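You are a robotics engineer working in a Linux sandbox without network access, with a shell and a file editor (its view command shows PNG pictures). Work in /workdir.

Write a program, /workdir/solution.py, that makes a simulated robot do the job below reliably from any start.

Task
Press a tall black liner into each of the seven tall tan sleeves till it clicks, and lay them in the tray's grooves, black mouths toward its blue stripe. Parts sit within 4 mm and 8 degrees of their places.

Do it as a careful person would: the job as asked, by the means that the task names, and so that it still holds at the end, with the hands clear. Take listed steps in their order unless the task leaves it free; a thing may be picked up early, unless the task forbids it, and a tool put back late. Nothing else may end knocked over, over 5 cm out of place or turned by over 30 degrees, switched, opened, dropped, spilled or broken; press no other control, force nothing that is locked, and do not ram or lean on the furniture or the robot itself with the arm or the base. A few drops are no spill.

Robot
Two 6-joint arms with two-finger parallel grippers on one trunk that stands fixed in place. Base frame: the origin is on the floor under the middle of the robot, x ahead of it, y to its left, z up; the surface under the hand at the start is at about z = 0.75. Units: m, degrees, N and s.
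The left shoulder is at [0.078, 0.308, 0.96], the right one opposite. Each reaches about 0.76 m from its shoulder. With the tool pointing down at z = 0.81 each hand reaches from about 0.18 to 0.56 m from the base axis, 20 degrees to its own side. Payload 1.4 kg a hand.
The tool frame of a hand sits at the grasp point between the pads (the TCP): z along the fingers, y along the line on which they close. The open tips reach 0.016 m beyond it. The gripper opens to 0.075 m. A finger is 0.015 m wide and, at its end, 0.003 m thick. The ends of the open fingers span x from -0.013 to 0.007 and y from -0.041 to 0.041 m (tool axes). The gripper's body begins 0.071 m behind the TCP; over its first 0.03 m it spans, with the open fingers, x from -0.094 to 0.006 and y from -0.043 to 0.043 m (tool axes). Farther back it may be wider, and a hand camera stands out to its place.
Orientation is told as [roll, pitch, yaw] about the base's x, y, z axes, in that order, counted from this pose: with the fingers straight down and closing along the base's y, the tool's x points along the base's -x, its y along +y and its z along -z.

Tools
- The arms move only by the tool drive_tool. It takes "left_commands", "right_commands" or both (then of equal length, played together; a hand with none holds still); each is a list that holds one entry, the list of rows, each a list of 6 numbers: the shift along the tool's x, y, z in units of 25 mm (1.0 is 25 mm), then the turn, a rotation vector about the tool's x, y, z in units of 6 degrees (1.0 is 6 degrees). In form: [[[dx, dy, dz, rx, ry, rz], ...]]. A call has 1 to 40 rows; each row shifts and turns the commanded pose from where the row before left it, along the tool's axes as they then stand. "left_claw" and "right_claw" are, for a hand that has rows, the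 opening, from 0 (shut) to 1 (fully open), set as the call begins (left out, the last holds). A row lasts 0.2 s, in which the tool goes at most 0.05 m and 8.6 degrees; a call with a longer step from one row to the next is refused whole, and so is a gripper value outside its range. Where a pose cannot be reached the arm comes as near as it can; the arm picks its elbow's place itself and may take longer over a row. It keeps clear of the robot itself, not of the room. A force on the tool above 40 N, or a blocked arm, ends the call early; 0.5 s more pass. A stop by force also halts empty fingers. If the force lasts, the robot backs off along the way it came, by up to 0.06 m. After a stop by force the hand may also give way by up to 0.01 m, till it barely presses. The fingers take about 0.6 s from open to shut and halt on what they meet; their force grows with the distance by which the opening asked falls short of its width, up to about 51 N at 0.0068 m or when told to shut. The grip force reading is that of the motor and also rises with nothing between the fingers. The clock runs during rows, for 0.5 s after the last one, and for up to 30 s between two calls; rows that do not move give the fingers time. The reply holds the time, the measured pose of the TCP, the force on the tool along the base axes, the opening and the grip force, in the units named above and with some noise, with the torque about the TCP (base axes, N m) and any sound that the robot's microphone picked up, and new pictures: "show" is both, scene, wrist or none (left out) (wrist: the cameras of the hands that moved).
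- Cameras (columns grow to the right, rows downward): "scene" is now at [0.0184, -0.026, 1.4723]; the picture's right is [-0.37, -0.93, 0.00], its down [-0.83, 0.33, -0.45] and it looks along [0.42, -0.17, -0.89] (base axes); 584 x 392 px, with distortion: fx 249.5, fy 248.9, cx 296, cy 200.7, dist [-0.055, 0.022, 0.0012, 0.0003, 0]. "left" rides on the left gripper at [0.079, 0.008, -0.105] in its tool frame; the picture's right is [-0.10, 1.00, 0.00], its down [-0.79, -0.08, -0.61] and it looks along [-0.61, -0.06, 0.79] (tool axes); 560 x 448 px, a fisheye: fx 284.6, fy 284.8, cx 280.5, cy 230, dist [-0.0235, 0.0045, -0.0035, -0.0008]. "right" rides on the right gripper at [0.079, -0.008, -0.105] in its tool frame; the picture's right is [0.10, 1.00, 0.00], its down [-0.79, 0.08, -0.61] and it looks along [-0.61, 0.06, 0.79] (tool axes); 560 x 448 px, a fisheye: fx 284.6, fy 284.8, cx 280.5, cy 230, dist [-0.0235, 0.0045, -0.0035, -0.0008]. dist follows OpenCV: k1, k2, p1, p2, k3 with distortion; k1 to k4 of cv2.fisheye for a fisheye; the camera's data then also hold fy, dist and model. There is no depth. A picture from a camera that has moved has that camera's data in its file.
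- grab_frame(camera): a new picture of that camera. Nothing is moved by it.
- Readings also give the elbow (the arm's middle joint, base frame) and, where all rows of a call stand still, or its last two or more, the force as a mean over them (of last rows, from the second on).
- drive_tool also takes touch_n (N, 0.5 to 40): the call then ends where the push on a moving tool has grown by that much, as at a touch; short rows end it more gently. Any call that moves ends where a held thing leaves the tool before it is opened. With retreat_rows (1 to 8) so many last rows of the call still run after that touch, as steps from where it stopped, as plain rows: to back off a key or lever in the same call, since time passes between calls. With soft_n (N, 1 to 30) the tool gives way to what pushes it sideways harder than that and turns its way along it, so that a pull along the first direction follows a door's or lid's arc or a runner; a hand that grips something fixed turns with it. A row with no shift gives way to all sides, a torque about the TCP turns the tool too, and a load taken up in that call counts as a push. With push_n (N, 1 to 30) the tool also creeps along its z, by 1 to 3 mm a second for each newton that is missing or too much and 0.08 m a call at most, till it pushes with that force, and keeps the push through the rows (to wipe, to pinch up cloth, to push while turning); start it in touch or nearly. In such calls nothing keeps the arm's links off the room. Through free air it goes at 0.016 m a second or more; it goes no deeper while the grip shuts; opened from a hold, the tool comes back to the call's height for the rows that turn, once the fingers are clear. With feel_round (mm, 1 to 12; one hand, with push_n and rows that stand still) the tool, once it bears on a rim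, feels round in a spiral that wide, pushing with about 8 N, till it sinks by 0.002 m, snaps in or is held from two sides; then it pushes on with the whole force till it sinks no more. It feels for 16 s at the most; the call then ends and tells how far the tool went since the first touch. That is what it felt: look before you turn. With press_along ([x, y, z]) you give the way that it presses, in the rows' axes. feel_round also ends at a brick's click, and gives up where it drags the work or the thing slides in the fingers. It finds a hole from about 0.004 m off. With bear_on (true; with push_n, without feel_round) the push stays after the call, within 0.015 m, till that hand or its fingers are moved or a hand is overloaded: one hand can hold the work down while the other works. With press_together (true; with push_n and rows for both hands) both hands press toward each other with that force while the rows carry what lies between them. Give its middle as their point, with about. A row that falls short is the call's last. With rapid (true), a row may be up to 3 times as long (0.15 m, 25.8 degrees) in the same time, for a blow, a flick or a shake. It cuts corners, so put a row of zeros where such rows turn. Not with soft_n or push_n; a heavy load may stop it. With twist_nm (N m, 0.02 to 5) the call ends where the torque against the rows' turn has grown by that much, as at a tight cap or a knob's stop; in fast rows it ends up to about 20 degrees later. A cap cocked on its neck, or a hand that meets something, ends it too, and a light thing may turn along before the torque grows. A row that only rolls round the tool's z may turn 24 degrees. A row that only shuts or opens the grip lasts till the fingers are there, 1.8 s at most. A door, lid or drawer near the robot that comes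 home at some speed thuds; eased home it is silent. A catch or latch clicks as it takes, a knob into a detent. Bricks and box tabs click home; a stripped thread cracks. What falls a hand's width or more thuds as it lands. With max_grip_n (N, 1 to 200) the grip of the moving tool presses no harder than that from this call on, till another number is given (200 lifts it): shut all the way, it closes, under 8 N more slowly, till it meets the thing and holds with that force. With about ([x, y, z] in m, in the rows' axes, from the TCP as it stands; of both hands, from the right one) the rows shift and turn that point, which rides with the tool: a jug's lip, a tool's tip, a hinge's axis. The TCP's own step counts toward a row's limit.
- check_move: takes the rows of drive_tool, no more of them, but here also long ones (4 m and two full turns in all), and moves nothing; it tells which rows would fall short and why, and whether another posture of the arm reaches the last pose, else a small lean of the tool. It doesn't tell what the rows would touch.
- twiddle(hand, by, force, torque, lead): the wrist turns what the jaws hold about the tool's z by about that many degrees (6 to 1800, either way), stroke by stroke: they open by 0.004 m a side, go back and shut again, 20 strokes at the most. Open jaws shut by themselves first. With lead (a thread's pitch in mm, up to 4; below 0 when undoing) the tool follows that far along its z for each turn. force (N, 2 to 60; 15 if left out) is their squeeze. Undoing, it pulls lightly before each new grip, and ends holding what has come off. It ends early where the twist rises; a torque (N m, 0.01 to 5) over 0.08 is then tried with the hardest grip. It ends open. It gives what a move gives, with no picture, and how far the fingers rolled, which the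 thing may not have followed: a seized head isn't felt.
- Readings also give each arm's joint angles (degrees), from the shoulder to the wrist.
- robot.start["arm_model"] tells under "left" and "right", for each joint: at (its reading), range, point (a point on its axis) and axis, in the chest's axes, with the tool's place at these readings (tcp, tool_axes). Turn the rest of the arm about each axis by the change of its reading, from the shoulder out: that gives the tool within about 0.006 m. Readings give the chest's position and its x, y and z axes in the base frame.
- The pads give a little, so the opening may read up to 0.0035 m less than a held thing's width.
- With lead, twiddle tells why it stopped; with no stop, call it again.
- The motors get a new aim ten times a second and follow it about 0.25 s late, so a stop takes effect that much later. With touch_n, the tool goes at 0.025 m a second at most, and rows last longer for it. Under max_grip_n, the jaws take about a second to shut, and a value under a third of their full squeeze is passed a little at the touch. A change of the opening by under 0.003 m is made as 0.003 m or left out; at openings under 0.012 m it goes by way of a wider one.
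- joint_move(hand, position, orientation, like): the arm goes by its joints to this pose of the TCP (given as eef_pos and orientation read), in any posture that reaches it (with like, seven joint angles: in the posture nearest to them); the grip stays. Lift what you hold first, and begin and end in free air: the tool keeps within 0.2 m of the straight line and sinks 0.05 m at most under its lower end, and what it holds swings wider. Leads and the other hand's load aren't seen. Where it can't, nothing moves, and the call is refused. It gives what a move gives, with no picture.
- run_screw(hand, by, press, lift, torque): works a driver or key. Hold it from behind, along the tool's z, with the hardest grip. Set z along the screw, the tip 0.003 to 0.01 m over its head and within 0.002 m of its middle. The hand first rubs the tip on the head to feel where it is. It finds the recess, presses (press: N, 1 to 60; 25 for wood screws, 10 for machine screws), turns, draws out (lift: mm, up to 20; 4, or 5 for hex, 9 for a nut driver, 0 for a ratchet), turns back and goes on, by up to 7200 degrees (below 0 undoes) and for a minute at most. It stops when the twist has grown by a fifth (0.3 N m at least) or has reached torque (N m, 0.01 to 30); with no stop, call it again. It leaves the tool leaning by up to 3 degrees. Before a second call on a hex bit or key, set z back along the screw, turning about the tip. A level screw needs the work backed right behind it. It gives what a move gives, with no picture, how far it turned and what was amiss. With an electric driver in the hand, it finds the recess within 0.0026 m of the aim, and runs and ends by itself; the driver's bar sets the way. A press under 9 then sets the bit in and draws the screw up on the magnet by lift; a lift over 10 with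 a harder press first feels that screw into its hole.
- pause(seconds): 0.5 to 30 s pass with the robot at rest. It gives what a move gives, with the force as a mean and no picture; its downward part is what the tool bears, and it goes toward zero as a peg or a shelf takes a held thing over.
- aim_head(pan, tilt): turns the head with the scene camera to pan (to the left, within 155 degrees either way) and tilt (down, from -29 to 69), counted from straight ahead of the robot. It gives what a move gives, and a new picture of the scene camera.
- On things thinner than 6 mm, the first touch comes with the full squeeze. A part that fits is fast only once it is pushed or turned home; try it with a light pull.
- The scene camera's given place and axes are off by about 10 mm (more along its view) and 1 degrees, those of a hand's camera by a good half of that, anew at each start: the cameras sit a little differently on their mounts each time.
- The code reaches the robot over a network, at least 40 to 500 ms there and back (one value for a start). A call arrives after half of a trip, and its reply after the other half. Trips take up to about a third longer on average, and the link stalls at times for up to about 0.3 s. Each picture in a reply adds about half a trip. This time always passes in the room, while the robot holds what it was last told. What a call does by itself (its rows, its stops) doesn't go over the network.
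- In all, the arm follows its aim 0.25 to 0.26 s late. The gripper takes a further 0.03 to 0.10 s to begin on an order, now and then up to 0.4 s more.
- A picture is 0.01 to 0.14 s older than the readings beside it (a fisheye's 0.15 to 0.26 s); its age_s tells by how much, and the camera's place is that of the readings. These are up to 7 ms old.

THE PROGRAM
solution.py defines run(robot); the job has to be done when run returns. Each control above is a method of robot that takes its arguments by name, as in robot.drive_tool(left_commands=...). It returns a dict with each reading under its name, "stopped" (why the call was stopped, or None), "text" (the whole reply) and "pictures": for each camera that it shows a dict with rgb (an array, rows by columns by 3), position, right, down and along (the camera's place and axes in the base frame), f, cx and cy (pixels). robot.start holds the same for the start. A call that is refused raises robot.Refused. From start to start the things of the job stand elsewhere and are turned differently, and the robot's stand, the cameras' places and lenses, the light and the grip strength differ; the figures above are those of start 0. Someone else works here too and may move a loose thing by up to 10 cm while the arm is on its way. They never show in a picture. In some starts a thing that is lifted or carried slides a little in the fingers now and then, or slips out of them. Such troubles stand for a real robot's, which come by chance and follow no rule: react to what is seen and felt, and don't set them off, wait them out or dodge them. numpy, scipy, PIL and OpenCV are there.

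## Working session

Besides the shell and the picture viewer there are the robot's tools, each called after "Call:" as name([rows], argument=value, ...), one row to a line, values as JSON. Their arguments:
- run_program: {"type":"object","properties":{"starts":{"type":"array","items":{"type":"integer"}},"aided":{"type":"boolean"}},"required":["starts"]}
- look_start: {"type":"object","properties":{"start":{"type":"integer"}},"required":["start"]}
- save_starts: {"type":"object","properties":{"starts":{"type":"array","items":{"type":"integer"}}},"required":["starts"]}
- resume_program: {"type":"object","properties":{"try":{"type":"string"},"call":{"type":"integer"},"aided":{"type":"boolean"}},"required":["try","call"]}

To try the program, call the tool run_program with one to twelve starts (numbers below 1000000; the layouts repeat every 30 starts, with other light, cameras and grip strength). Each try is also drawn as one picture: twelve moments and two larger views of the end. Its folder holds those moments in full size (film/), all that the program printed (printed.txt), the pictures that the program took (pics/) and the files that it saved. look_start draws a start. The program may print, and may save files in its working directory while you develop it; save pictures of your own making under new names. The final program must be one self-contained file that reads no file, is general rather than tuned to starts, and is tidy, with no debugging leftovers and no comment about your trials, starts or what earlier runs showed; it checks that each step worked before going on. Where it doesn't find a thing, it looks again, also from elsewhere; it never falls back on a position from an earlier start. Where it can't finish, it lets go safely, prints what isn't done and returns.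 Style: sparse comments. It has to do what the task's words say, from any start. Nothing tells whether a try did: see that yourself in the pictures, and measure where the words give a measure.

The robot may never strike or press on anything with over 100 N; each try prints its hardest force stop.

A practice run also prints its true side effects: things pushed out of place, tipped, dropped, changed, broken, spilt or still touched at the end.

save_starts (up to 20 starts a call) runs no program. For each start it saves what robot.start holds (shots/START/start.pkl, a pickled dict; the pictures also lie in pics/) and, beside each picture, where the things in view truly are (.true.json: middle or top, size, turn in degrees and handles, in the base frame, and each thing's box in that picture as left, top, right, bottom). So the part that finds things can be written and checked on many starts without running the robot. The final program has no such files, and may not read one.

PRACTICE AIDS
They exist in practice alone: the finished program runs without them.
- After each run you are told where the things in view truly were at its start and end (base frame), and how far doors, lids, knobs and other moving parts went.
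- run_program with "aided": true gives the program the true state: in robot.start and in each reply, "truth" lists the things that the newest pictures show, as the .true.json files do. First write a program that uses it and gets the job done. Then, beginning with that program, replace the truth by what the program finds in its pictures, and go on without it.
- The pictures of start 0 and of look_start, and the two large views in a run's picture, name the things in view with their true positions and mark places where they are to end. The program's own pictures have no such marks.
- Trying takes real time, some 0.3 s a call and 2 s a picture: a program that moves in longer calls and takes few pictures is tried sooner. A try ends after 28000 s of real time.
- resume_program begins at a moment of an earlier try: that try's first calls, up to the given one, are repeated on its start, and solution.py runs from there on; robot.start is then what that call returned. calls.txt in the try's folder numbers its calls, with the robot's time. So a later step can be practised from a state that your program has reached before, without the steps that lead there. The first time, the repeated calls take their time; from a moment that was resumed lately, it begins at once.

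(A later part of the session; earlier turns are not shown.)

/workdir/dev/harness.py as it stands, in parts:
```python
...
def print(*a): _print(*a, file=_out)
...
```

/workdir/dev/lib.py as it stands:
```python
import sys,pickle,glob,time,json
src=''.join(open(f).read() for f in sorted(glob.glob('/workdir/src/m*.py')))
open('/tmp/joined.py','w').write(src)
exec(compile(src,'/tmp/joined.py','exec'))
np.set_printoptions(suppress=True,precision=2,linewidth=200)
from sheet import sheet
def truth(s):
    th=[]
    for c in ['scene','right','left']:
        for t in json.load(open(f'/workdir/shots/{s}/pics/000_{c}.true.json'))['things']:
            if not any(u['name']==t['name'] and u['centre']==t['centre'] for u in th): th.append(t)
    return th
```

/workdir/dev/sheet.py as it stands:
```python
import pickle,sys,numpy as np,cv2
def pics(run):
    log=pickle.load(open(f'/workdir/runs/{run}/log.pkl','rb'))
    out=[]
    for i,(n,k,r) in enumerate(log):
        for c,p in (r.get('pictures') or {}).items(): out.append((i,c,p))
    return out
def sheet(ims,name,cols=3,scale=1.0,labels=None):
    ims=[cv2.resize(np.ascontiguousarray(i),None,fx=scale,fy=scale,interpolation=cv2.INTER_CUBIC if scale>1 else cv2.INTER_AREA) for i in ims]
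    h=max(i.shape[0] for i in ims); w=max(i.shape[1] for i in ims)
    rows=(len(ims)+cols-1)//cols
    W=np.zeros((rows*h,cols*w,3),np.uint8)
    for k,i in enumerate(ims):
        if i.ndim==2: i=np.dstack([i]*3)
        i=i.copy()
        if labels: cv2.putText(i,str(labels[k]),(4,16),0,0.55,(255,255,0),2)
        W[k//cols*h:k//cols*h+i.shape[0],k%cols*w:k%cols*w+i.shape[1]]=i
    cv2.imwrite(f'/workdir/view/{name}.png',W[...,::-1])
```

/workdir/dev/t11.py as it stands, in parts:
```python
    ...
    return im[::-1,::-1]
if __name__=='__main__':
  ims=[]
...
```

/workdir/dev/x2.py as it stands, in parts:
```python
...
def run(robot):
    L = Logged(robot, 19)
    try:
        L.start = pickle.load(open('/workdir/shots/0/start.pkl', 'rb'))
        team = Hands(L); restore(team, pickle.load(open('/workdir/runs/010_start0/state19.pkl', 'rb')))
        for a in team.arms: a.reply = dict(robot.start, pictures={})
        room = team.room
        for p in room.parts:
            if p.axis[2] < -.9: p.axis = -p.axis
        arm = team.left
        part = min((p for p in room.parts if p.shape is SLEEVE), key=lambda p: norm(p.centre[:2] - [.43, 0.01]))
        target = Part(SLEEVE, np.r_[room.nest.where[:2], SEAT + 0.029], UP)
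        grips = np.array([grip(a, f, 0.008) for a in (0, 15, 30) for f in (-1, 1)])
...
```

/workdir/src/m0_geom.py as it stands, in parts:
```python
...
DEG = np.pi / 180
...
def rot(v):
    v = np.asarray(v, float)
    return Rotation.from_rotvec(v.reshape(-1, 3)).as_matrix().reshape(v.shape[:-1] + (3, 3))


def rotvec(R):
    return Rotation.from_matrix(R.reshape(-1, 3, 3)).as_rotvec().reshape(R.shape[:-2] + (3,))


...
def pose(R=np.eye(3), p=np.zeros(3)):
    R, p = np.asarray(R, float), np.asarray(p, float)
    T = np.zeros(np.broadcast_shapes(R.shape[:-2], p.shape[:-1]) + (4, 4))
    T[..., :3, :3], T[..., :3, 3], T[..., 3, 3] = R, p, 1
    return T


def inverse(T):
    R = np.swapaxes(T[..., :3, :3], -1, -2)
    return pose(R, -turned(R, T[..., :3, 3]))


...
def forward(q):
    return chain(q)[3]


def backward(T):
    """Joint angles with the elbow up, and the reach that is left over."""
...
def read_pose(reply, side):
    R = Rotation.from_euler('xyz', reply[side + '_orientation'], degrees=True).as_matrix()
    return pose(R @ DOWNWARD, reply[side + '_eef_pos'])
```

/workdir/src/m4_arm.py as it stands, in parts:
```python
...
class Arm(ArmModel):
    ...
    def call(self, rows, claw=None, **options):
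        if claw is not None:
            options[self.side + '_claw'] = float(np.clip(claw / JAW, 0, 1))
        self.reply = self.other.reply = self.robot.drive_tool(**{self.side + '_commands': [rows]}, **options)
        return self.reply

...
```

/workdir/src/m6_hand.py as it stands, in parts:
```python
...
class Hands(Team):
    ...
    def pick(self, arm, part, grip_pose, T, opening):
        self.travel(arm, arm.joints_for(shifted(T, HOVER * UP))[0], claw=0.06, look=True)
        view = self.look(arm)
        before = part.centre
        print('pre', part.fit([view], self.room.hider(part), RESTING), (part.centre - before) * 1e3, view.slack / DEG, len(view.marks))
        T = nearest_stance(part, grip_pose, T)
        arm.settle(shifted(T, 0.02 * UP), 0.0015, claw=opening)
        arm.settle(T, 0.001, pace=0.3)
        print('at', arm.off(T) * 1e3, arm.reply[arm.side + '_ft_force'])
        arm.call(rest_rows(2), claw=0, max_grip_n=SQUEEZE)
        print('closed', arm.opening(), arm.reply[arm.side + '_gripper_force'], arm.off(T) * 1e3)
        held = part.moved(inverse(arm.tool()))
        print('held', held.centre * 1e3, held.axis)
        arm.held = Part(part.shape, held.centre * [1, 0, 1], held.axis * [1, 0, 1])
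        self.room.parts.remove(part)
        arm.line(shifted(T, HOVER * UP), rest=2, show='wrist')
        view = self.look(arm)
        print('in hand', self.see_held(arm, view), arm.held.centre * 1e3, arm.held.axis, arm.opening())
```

View /workdir/view/a.png

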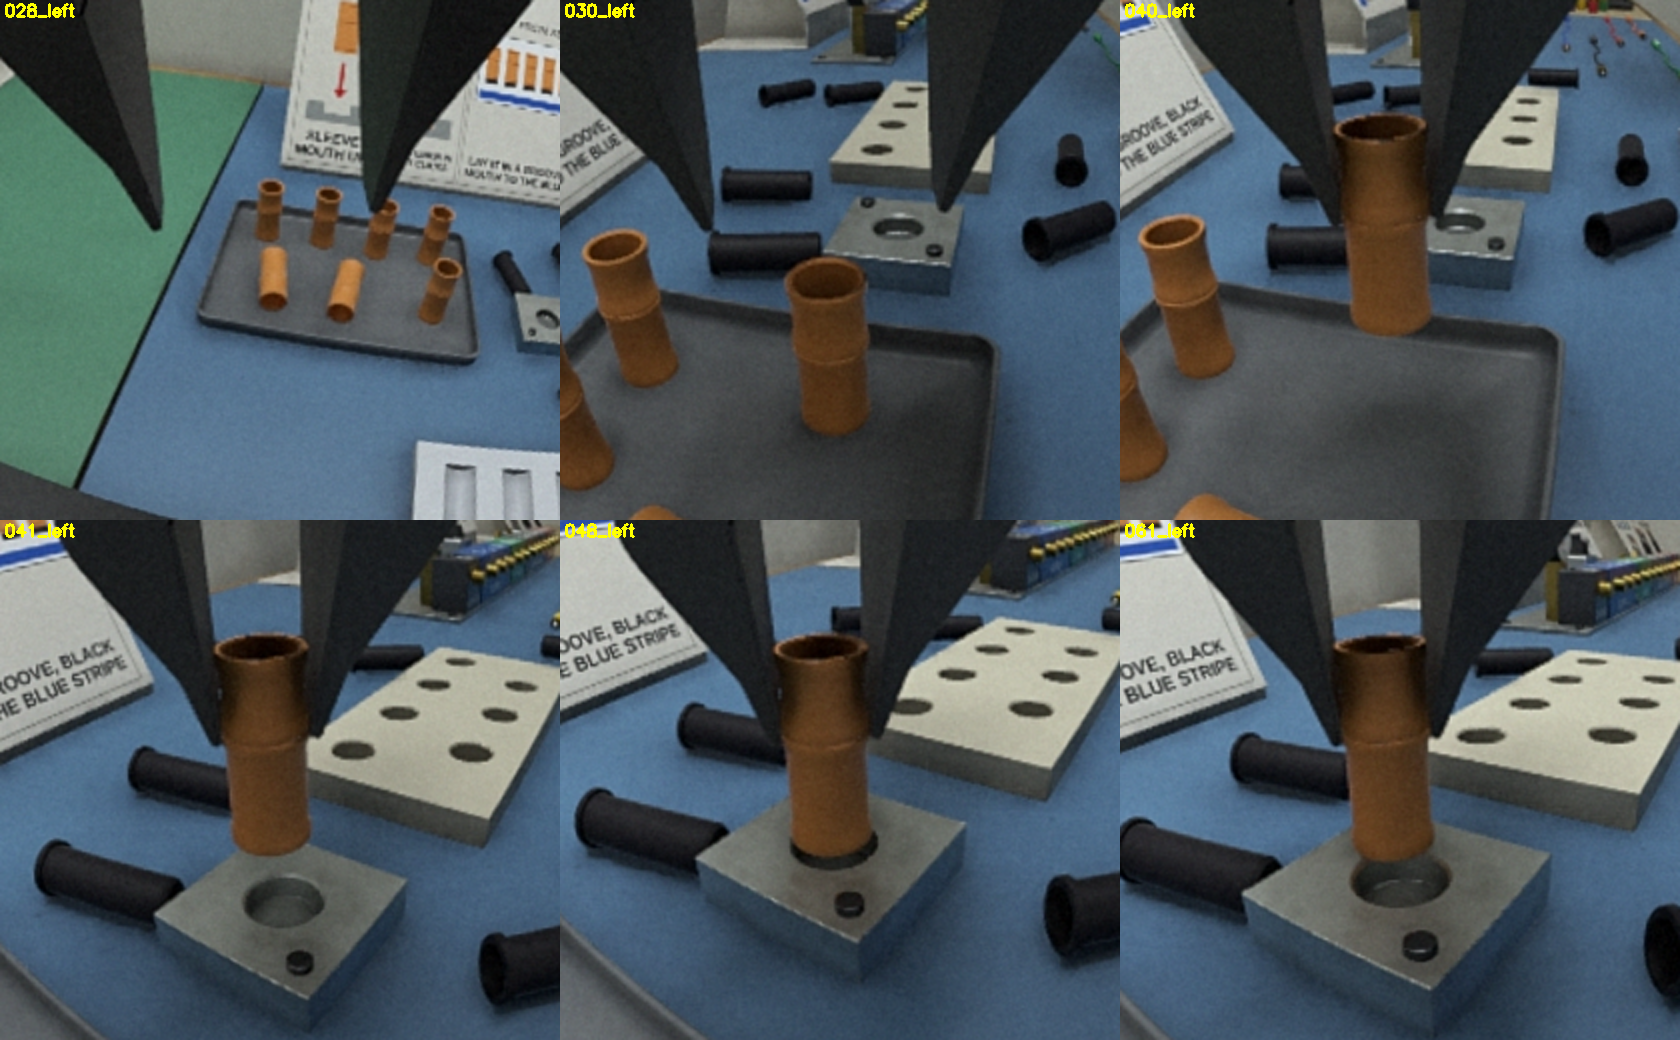

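```bash
cd /workdir/dev; cat > stiff.py <<'EOF'
from lib import *
def jac(q):
    T=forward(q+np.vstack([np.zeros(6),1e-6*np.eye(6)]))
    return np.c_[(T[1:,:3,3]-T[0,:3,3]),rotvec(T[1:,:3,:3]@T[0,:3,:3].T)].T/1e-6
def replay(logs,side):
    log=[]
    for f,n in logs: 
        l=pickle.load(open(f'/workdir/runs/{f}/log.pkl','rb')); log+=l[:n+1] if not log else l[1:n+1]
    sh=pose(p=[.06,.3 if side=='left' else -.3,.96]); cmd=read_pose(log[0][2],side); out=[]
    for i,(n,k,r) in enumerate(log[1:],1):
        if side+'_commands' in k and n=='drive_tool':
            for row in np.array(k[side+'_commands'][0]): cmd=cmd@pose(rot(row[3:]*6*DEG),row[:3]*.025)
            m=read_pose(r,side); q=backward(inverse(sh)@m)[0]; qc=backward(inverse(sh)@cmd)[0]
            tau=jac(q).T@np.r_[r[side+'_ft_force'],r[side+'_moment']]
            out.append((i,(cmd[:3,3]-m[:3,3])*1e3,(qc-q)/DEG,tau,r[side+'_ft_force'],r['stopped']))
    return out
if __name__=='__main__':
    for o in replay([('010_start0',99),('011_start0',99)],'left'): print(*o)
EOF
python stiff.py
```

```text
1 [-0.11  0.25  2.36] [ 0.28 -0.39 -0.2  -0.01 -0.25 -0.2 ] [-0.12  0.2   0.21 -0.04 -0.07  0.01] [0.3, -0.3, -1.0] None
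12 [ 0.47 -0.86  1.02] [-0.06  0.04 -0.19 -0.07 -0.08  0.02] [0.1  0.04 0.36 0.31 0.05 0.07] [-0.8, 1.0, -0.6] None
13 [-0.61  0.36 -0.09] [ 0.19 -0.03  0.23  0.14 -0.33 -0.08] [-0.19 -0.01  0.12  0.05  0.02  0.06] [-0.5, -0.3, -0.3] None
14 [0.73 2.32 2.27] [ 0.48  0.32 -0.56  0.48 -0.49  0.19] [-0.06 -0.05  0.15  0.1   0.05  0.04] [-0.7, -0.3, -0.2] None
15 [ 1.54 -2.52 -1.02] [-0.23  0.59 -0.62 -0.21 -0.04  0.14] [-0.36  0.13  0.64  0.51 -0.12  0.12] [-2.8, 0.8, -0.8] None
16 [-0.87  1.81 -0.49] [ 0.5   0.28 -0.16  0.49  0.06  0.8 ] [-0.5   0.34  0.92  0.28  0.21  0.08] [-0.9, -1.9, -2.7] None
17 [ 0.37 -1.38 -0.41] [-0.19  0.01  0.13 -0.28  0.03  0.39] [ 0.26  0.32  0.8   0.8   0.01 -0.01] [-2.5, 1.9, -1.5] None
18 [-1.08 -1.49 -2.14] [-0.09  0.23  0.09 -0.13 -0.35  0.04] [-0.03 -0.19 -0.17 -0.08  0.02 -0.01] [0.1, -0.3, 0.5] None
19 [-1.63  2.72 -0.34] [-0.18 -0.25  0.19  0.53  0.43 -0.07] [-0.03 -0.13 -0.26 -0.08 -0.08 -0.01] [0.1, -0.2, 0.8] None
20 [ 1.13 -1.27 -1.33] [ 0.08  0.25 -0.   -0.5  -0.41  0.15] [-0.05  0.4   0.55  0.33 -0.   -0.05] [-0.9, 0.5, -0.5] None
21 [-1.73  1.27 -3.64] [ 0.17  0.24  0.45 -0.27 -0.43  0.08] [-0.24 -0.47 -0.34 -0.07 -0.07 -0.02] [-0.1, -0.6, 1.1] None
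22 [-0.22  1.33 -1.15] [ 0.28  0.14  0.04  0.09 -0.42 -0.02] [-0.18 -0.5  -0.55 -0.24 -0.07 -0.01] [0.5, -0.9, 0.9] None
23 [0.73 0.29 0.3 ] [ 0.12 -0.03  0.01 -0.09 -0.13  0.09] [-0.21  0.46  0.97  0.63 -0.04 -0.07] [-2.3, 1.1, -0.2] None
24 [ 1.15 -0.15  1.47] [ 0.02 -0.17 -0.02 -0.1   0.08  0.23] [-0.23 -0.03 -0.26 -0.2  -0.09 -0.01] [0.5, -1.0, -0.2] None
25 [-0.84  1.08 -2.15] [ 0.03  0.07  0.41 -0.31  0.02  0.3 ] [0.14 0.11 0.05 0.02 0.05 0.02] [0.3, 0.2, -0.2] None
26 [-1.16  1.14 -1.67] [-0.02  0.09  0.19  0.04  0.16  0.05] [-0.37  0.08  0.09  0.08 -0.1  -0.06] [-0.5, -0.7, 0.0] None
27 [-0.76  0.74 -0.57] [-0.    0.03  0.02  0.22  0.05  0.14] [ 0.05 -0.01  0.01  0.03  0.02  0.04] [0.1, 0.2, 0.1] None
28 [ 1.32 -0.22  5.52] [ 0.04 -0.46 -0.54  0.7   0.07  0.03] [0.   0.74 0.63 0.2  0.05 0.01] [-0.5, 0.4, -1.6] None
29 [-0.55 -1.04 -1.29] [-0.17  0.07  0.2  -0.39  0.26 -0.36] [0.51 0.12 0.7  0.62 0.13 0.02] [-1.3, 2.7, 0.4] None
30 [-1.04 -0.35 -3.4 ] [-0.13  0.31  0.19 -0.34  0.11 -0.16] [ 0.25 -0.21 -0.26 -0.13  0.02  0.01] [0.8, -0.1, 0.3] None
31 [-0.67 -0.34 -1.91] [-0.07  0.14  0.19 -0.28 -0.04  0.1 ] [ 0.26 -0.    0.32  0.3   0.08  0.04] [-0.6, 1.4, 0.4] None
32 [-0.61 -0.54 -0.52] [-0.05 -0.03  0.2  -0.25 -0.14  0.08] [-0.31 -0.36 -0.23 -0.06 -0.09 -0.01] [-0.4, -0.4, 0.7] None
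33 [-0.84 -0.63  0.27] [-0.04 -0.22  0.4  -0.37 -0.23  0.04] [0.29 0.5  0.77 0.48 0.09 0.01] [-1.1, 1.9, -0.5] None
34 [-0.84 -0.63  0.27] [-0.04 -0.22  0.4  -0.37 -0.23  0.04] [-0.58  0.6   0.87  0.55 -0.23 -0.12] [-2.4, 0.8, -0.6] None
35 [-1.3  -0.69  2.77] [-0.08 -0.84  1.06 -0.83 -0.2  -0.08] [-0.19 -0.38 -0.66 -0.43 -0.04  0.02] [1.1, -1.6, 0.3] None
36 [-0.87 -1.22  3.48] [-0.1  -0.83  0.91 -0.81 -0.18 -0.07] [-0.12 -0.7  -1.11 -0.72  0.02  0.03] [1.9, -2.3, 0.6] None
37 [-0.33 -1.67  4.19] [-0.1  -0.83  0.77 -0.79 -0.17 -0.04] [ 0.18 -0.24 -0.46 -0.32  0.08  0.05] [1.2, -0.7, 0.1] None
38 [-0.89 -0.52  3.71] [-0.06 -0.74  0.61 -0.32 -0.16 -0.02] [ 0.16 -0.16 -1.09 -0.91  0.06  0.06] [3.3, -2.9, -0.8] None
39 [-0.54 -0.27 -0.23] [-0.01 -0.16  0.4  -0.4  -0.17 -0.01] [ 0.4  -0.19 -0.04  0.06  0.12  0.08] [0.4, 0.8, 0.5] None
40 [-0.9  -0.06 -4.19] [-0.02  0.42  0.17 -0.36 -0.18  0.05] [-0.42  0.31  1.19  0.95 -0.14 -0.04] [-3.6, 2.6, 0.6] None
41 [ -1.41  -0.04 -10.87] [-0.06  1.26  0.12 -0.75 -0.18  0.08] [ 0.28 -2.27 -1.17 -0.15  0.07  0.02] [-0.3, 1.1, 4.7] None
42 [ -1.86   0.41 -19.37] [-0.06  2.15  0.45 -1.67 -0.17  0.05] [ 0.26 -2.68 -0.49  0.63  0.04 -0.05] [-3.2, 3.9, 6.6] None
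43 [ -2.67   1.78 -29.67] [ 0.01  3.14  0.98 -2.8  -0.27  0.09] [ 0.28 -2.98  0.56  1.7   0.09 -0.03] [-6.9, 7.8, 8.7] None
44 [-16.58  15.11 -40.06] [-0.11  3.35  1.58  0.82 -0.08  0.03] [-0.33 -4.86 -2.15 -0.07 -0.06 -0.04] [-3.1, 2.2, 10.3] None
45 [-16.58  15.11 -39.96] [-0.11  3.34  1.58  0.84 -0.08  0.03] [-0.18 -4.08 -1.5   0.2   0.01 -0.03] [-3.4, 2.9, 9.0] None
46 [ -7.78   6.01 -10.66] [-0.1   0.6   0.85  0.68 -0.19  0.1 ] [ 0.01 -2.39 -1.41 -0.41  0.06 -0.01] [-0.2, 0.1, 4.5] None
47 [ 1.3  -0.94  6.55] [ 0.05 -0.48 -0.54  0.51 -0.09  0.05] [ 0.26  0.44  0.23 -0.01  0.08  0.02] [0.4, 0.3, -1.0] None
48 [-1.75  0.35 -0.3 ] [ 0.28 -0.06  0.08  0.26 -0.1   0.27] [-0.05  0.06 -0.08 -0.18 -0.02 -0.04] [0.7, -0.1, -0.2] None
```

```bash
cd /workdir; ls; wc -l src/* dev/*; cat src/m0_geom.py
```

```text
__pycache__
dev
lay.py
mk.sh
pics
runs
shots
solution.py
src
start0
view
   144 src/m0_geom.py
   423 src/m1_view.py
   130 src/m2_parts.py
   189 src/m3_room.py
   176 src/m4_arm.py
   114 src/m5_look.py
    62 src/m6_hand.py
    20 dev/a1.py
    22 dev/a2.py
    25 dev/a3.py
     8 dev/a4.py
    27 dev/a5.py
    42 dev/a6.py
    19 dev/a7.py
    56 dev/a8.py
    17 dev/base.py
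    51 dev/cal30.pkl
    67 dev/cam.py
     9 dev/crop.py
    34 dev/e1.py
    24 dev/e2.py
    27 dev/e3.py
    11 dev/e4.py
    30 dev/e5.py
    59 dev/harness.py
    43 dev/kin.py
    12 dev/lib.py
   129 dev/lim.pkl
    10 dev/rec.py
    18 dev/sheet.py
    18 dev/stiff.py
    13 dev/t1.py
    47 dev/t10.py
    21 dev/t11.py
    10 dev/t2.py
    45 dev/t3.py
    33 dev/t4.py
    26 dev/t5.py
    20 dev/t6.py
    32 dev/t7.py
    17 dev/t8.py
    26 dev/t9.py
    19 dev/x1.py
    63 dev/x2.py
  2388 total
"""Presses a liner into each of seven sleeves and lays the cases in the grooved tray.

The arms' readings are off by degrees, so both arms are first calibrated with their hand cameras
against the tray, the rack and the nest. Poses are 4x4 matrices in a frame whose table top is at TABLE.
"""
import cv2
import numpy as np
from scipy.spatial.transform import Rotation

TABLE = 0.75
EX, EY, UP = np.eye(3)
DEG = np.pi / 180


class Trouble(Exception):
    """A step did not work."""


# ---------------------------------------------------------------- geometry

def unit(v):
    v = np.asarray(v, float)
    return v / (np.linalg.norm(v, axis=-1, keepdims=True) + 1e-12)


def norm(v):
    return np.linalg.norm(v, axis=-1)


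def dot(a, b):
    return np.sum(np.multiply(a, b), axis=-1)


def rot(v):
    v = np.asarray(v, float)
    return Rotation.from_rotvec(v.reshape(-1, 3)).as_matrix().reshape(v.shape[:-1] + (3, 3))


def rotvec(R):
    return Rotation.from_matrix(R.reshape(-1, 3, 3)).as_rotvec().reshape(R.shape[:-2] + (3,))


def about(axis, angle):
    return rot(np.asarray(angle, float)[..., None] * axis)


def pose(R=np.eye(3), p=np.zeros(3)):
    R, p = np.asarray(R, float), np.asarray(p, float)
    T = np.zeros(np.broadcast_shapes(R.shape[:-2], p.shape[:-1]) + (4, 4))
    T[..., :3, :3], T[..., :3, 3], T[..., 3, 3] = R, p, 1
    return T


def inverse(T):
    R = np.swapaxes(T[..., :3, :3], -1, -2)
    return pose(R, -turned(R, T[..., :3, 3]))


def turned(R, v):
    return np.einsum('...ij,...j->...i', R[..., :3, :3], v)


def carried(T, points):
    return points @ np.swapaxes(T[..., :3, :3], -1, -2) + T[..., None, :3, 3]


def shifted(T, d):
    return pose(T[..., :3, :3], T[..., :3, 3] + d)


def twist(x):
    return pose(rot(x[..., 3:6]), x[..., :3])


def between(A, B, t):
    t = np.asarray(t, float)[..., None]
    return pose(A[:3, :3] @ rot(t * rotvec(A[:3, :3].T @ B[:3, :3])), A[:3, 3] + t * (B[:3, 3] - A[:3, 3]))


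def heading(yaw):
    return np.stack([np.cos(yaw), np.sin(yaw), np.zeros_like(yaw)], -1)


def frame_of(axis, centre=np.zeros(3)):
    """A pose with z along the axis; unless that is steep, y is level and x points up."""
    y = unit(np.cross(axis, UP if abs(axis[2]) < 0.9 else EX))
    return pose(np.stack([np.cross(y, axis), y, axis], 1), centre)


def grid(*axes):
    return np.stack(np.meshgrid(*axes, indexing='ij'), -1).reshape(-1, len(axes))


# ---------------------------------------------------------------- arm kinematics

DOWNWARD = np.diag([-1.0, 1.0, -1.0])
FLANGE = np.array([[0.0, 0, 1], [0, 1, 0], [-1, 0, 0]])
HIP, UPPER_ARM, FOREARM, WRIST = 0.02, 0.264, np.array([0.245, 0, 0.06]), 0.0741
WRIST_TO_TCP = np.array([0.044, 0, 0.1663])
LOWEST = np.array([-145, -88, -88, -88, -88, -118]) * DEG
HIGHEST = np.array([145, 118, 85, 88, 88, 118]) * DEG


def chain(q):
    """Elbow, wrist pitch joint, wrist frame and tool pose in the shoulder's frame."""
    swing = about(UP, q[..., 0])
    R1, R2, R3 = (swing @ about(EY, np.sum(q[..., 1:k], -1)) for k in (2, 3, 4))
    elbow = HIP * swing[..., 0] + UPPER_ARM * R1[..., 2]
    pitch = elbow + R2 @ FOREARM
    wrist = pose(R3, pitch + WRIST * R3[..., 0])
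    R = R3 @ about(UP, q[..., 4]) @ about(EX, q[..., 5]) @ FLANGE
    return elbow, pitch, wrist, pose(R, wrist[..., :3, 3] + R @ WRIST_TO_TCP)


def forward(q):
    return chain(q)[3]


def backward(T):
    """Joint angles with the elbow up, and the reach that is left over."""
    w = T[..., :3, 3] - T[..., :3, :3] @ WRIST_TO_TCP
    swing = np.arctan2(w[..., 1], w[..., 0])
    M = about(UP, -swing) @ T[..., :3, :3] @ FLANGE.T
    pitch = np.arctan2(-M[..., 2, 0], M[..., 0, 0])
    pitch = np.where(pitch < -np.pi / 2, pitch + 2 * np.pi, pitch)
    r = np.hypot(w[..., 0], w[..., 1]) - HIP - WRIST * np.cos(pitch)
    z = w[..., 2] + WRIST * np.sin(pitch)
    span, fore = np.hypot(r, z), norm(FOREARM)
    bend = np.arccos(np.clip((span ** 2 - UPPER_ARM ** 2 - fore ** 2) / (2 * UPPER_ARM * fore), -1, 1))
    shoulder = np.arctan2(r, z) - np.arctan2(fore * np.sin(bend), UPPER_ARM + fore * np.cos(bend))
    elbow = bend - np.arctan2(FOREARM[0], FOREARM[2])
    q = [swing, shoulder, elbow, pitch - shoulder - elbow,
         np.arcsin(np.clip(M[..., 1, 0], -1, 1)), np.arctan2(-M[..., 1, 2], M[..., 1, 1])]
    return np.stack(q, -1), UPPER_ARM + fore - span


def read_joints(reply, side):
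    q = (np.delete(reply[side + '_joint angles'], 2) - np.array([0, 0, 90, 0, 90, 0])) * DEG
    return q * ([1, 1, 1, 1, -1, 1] if side == 'right' else [-1, 1, 1, 1, 1, -1])


def read_pose(reply, side):
    R = Rotation.from_euler('xyz', reply[side + '_orientation'], degrees=True).as_matrix()
    return pose(R @ DOWNWARD, reply[side + '_eef_pos'])
```

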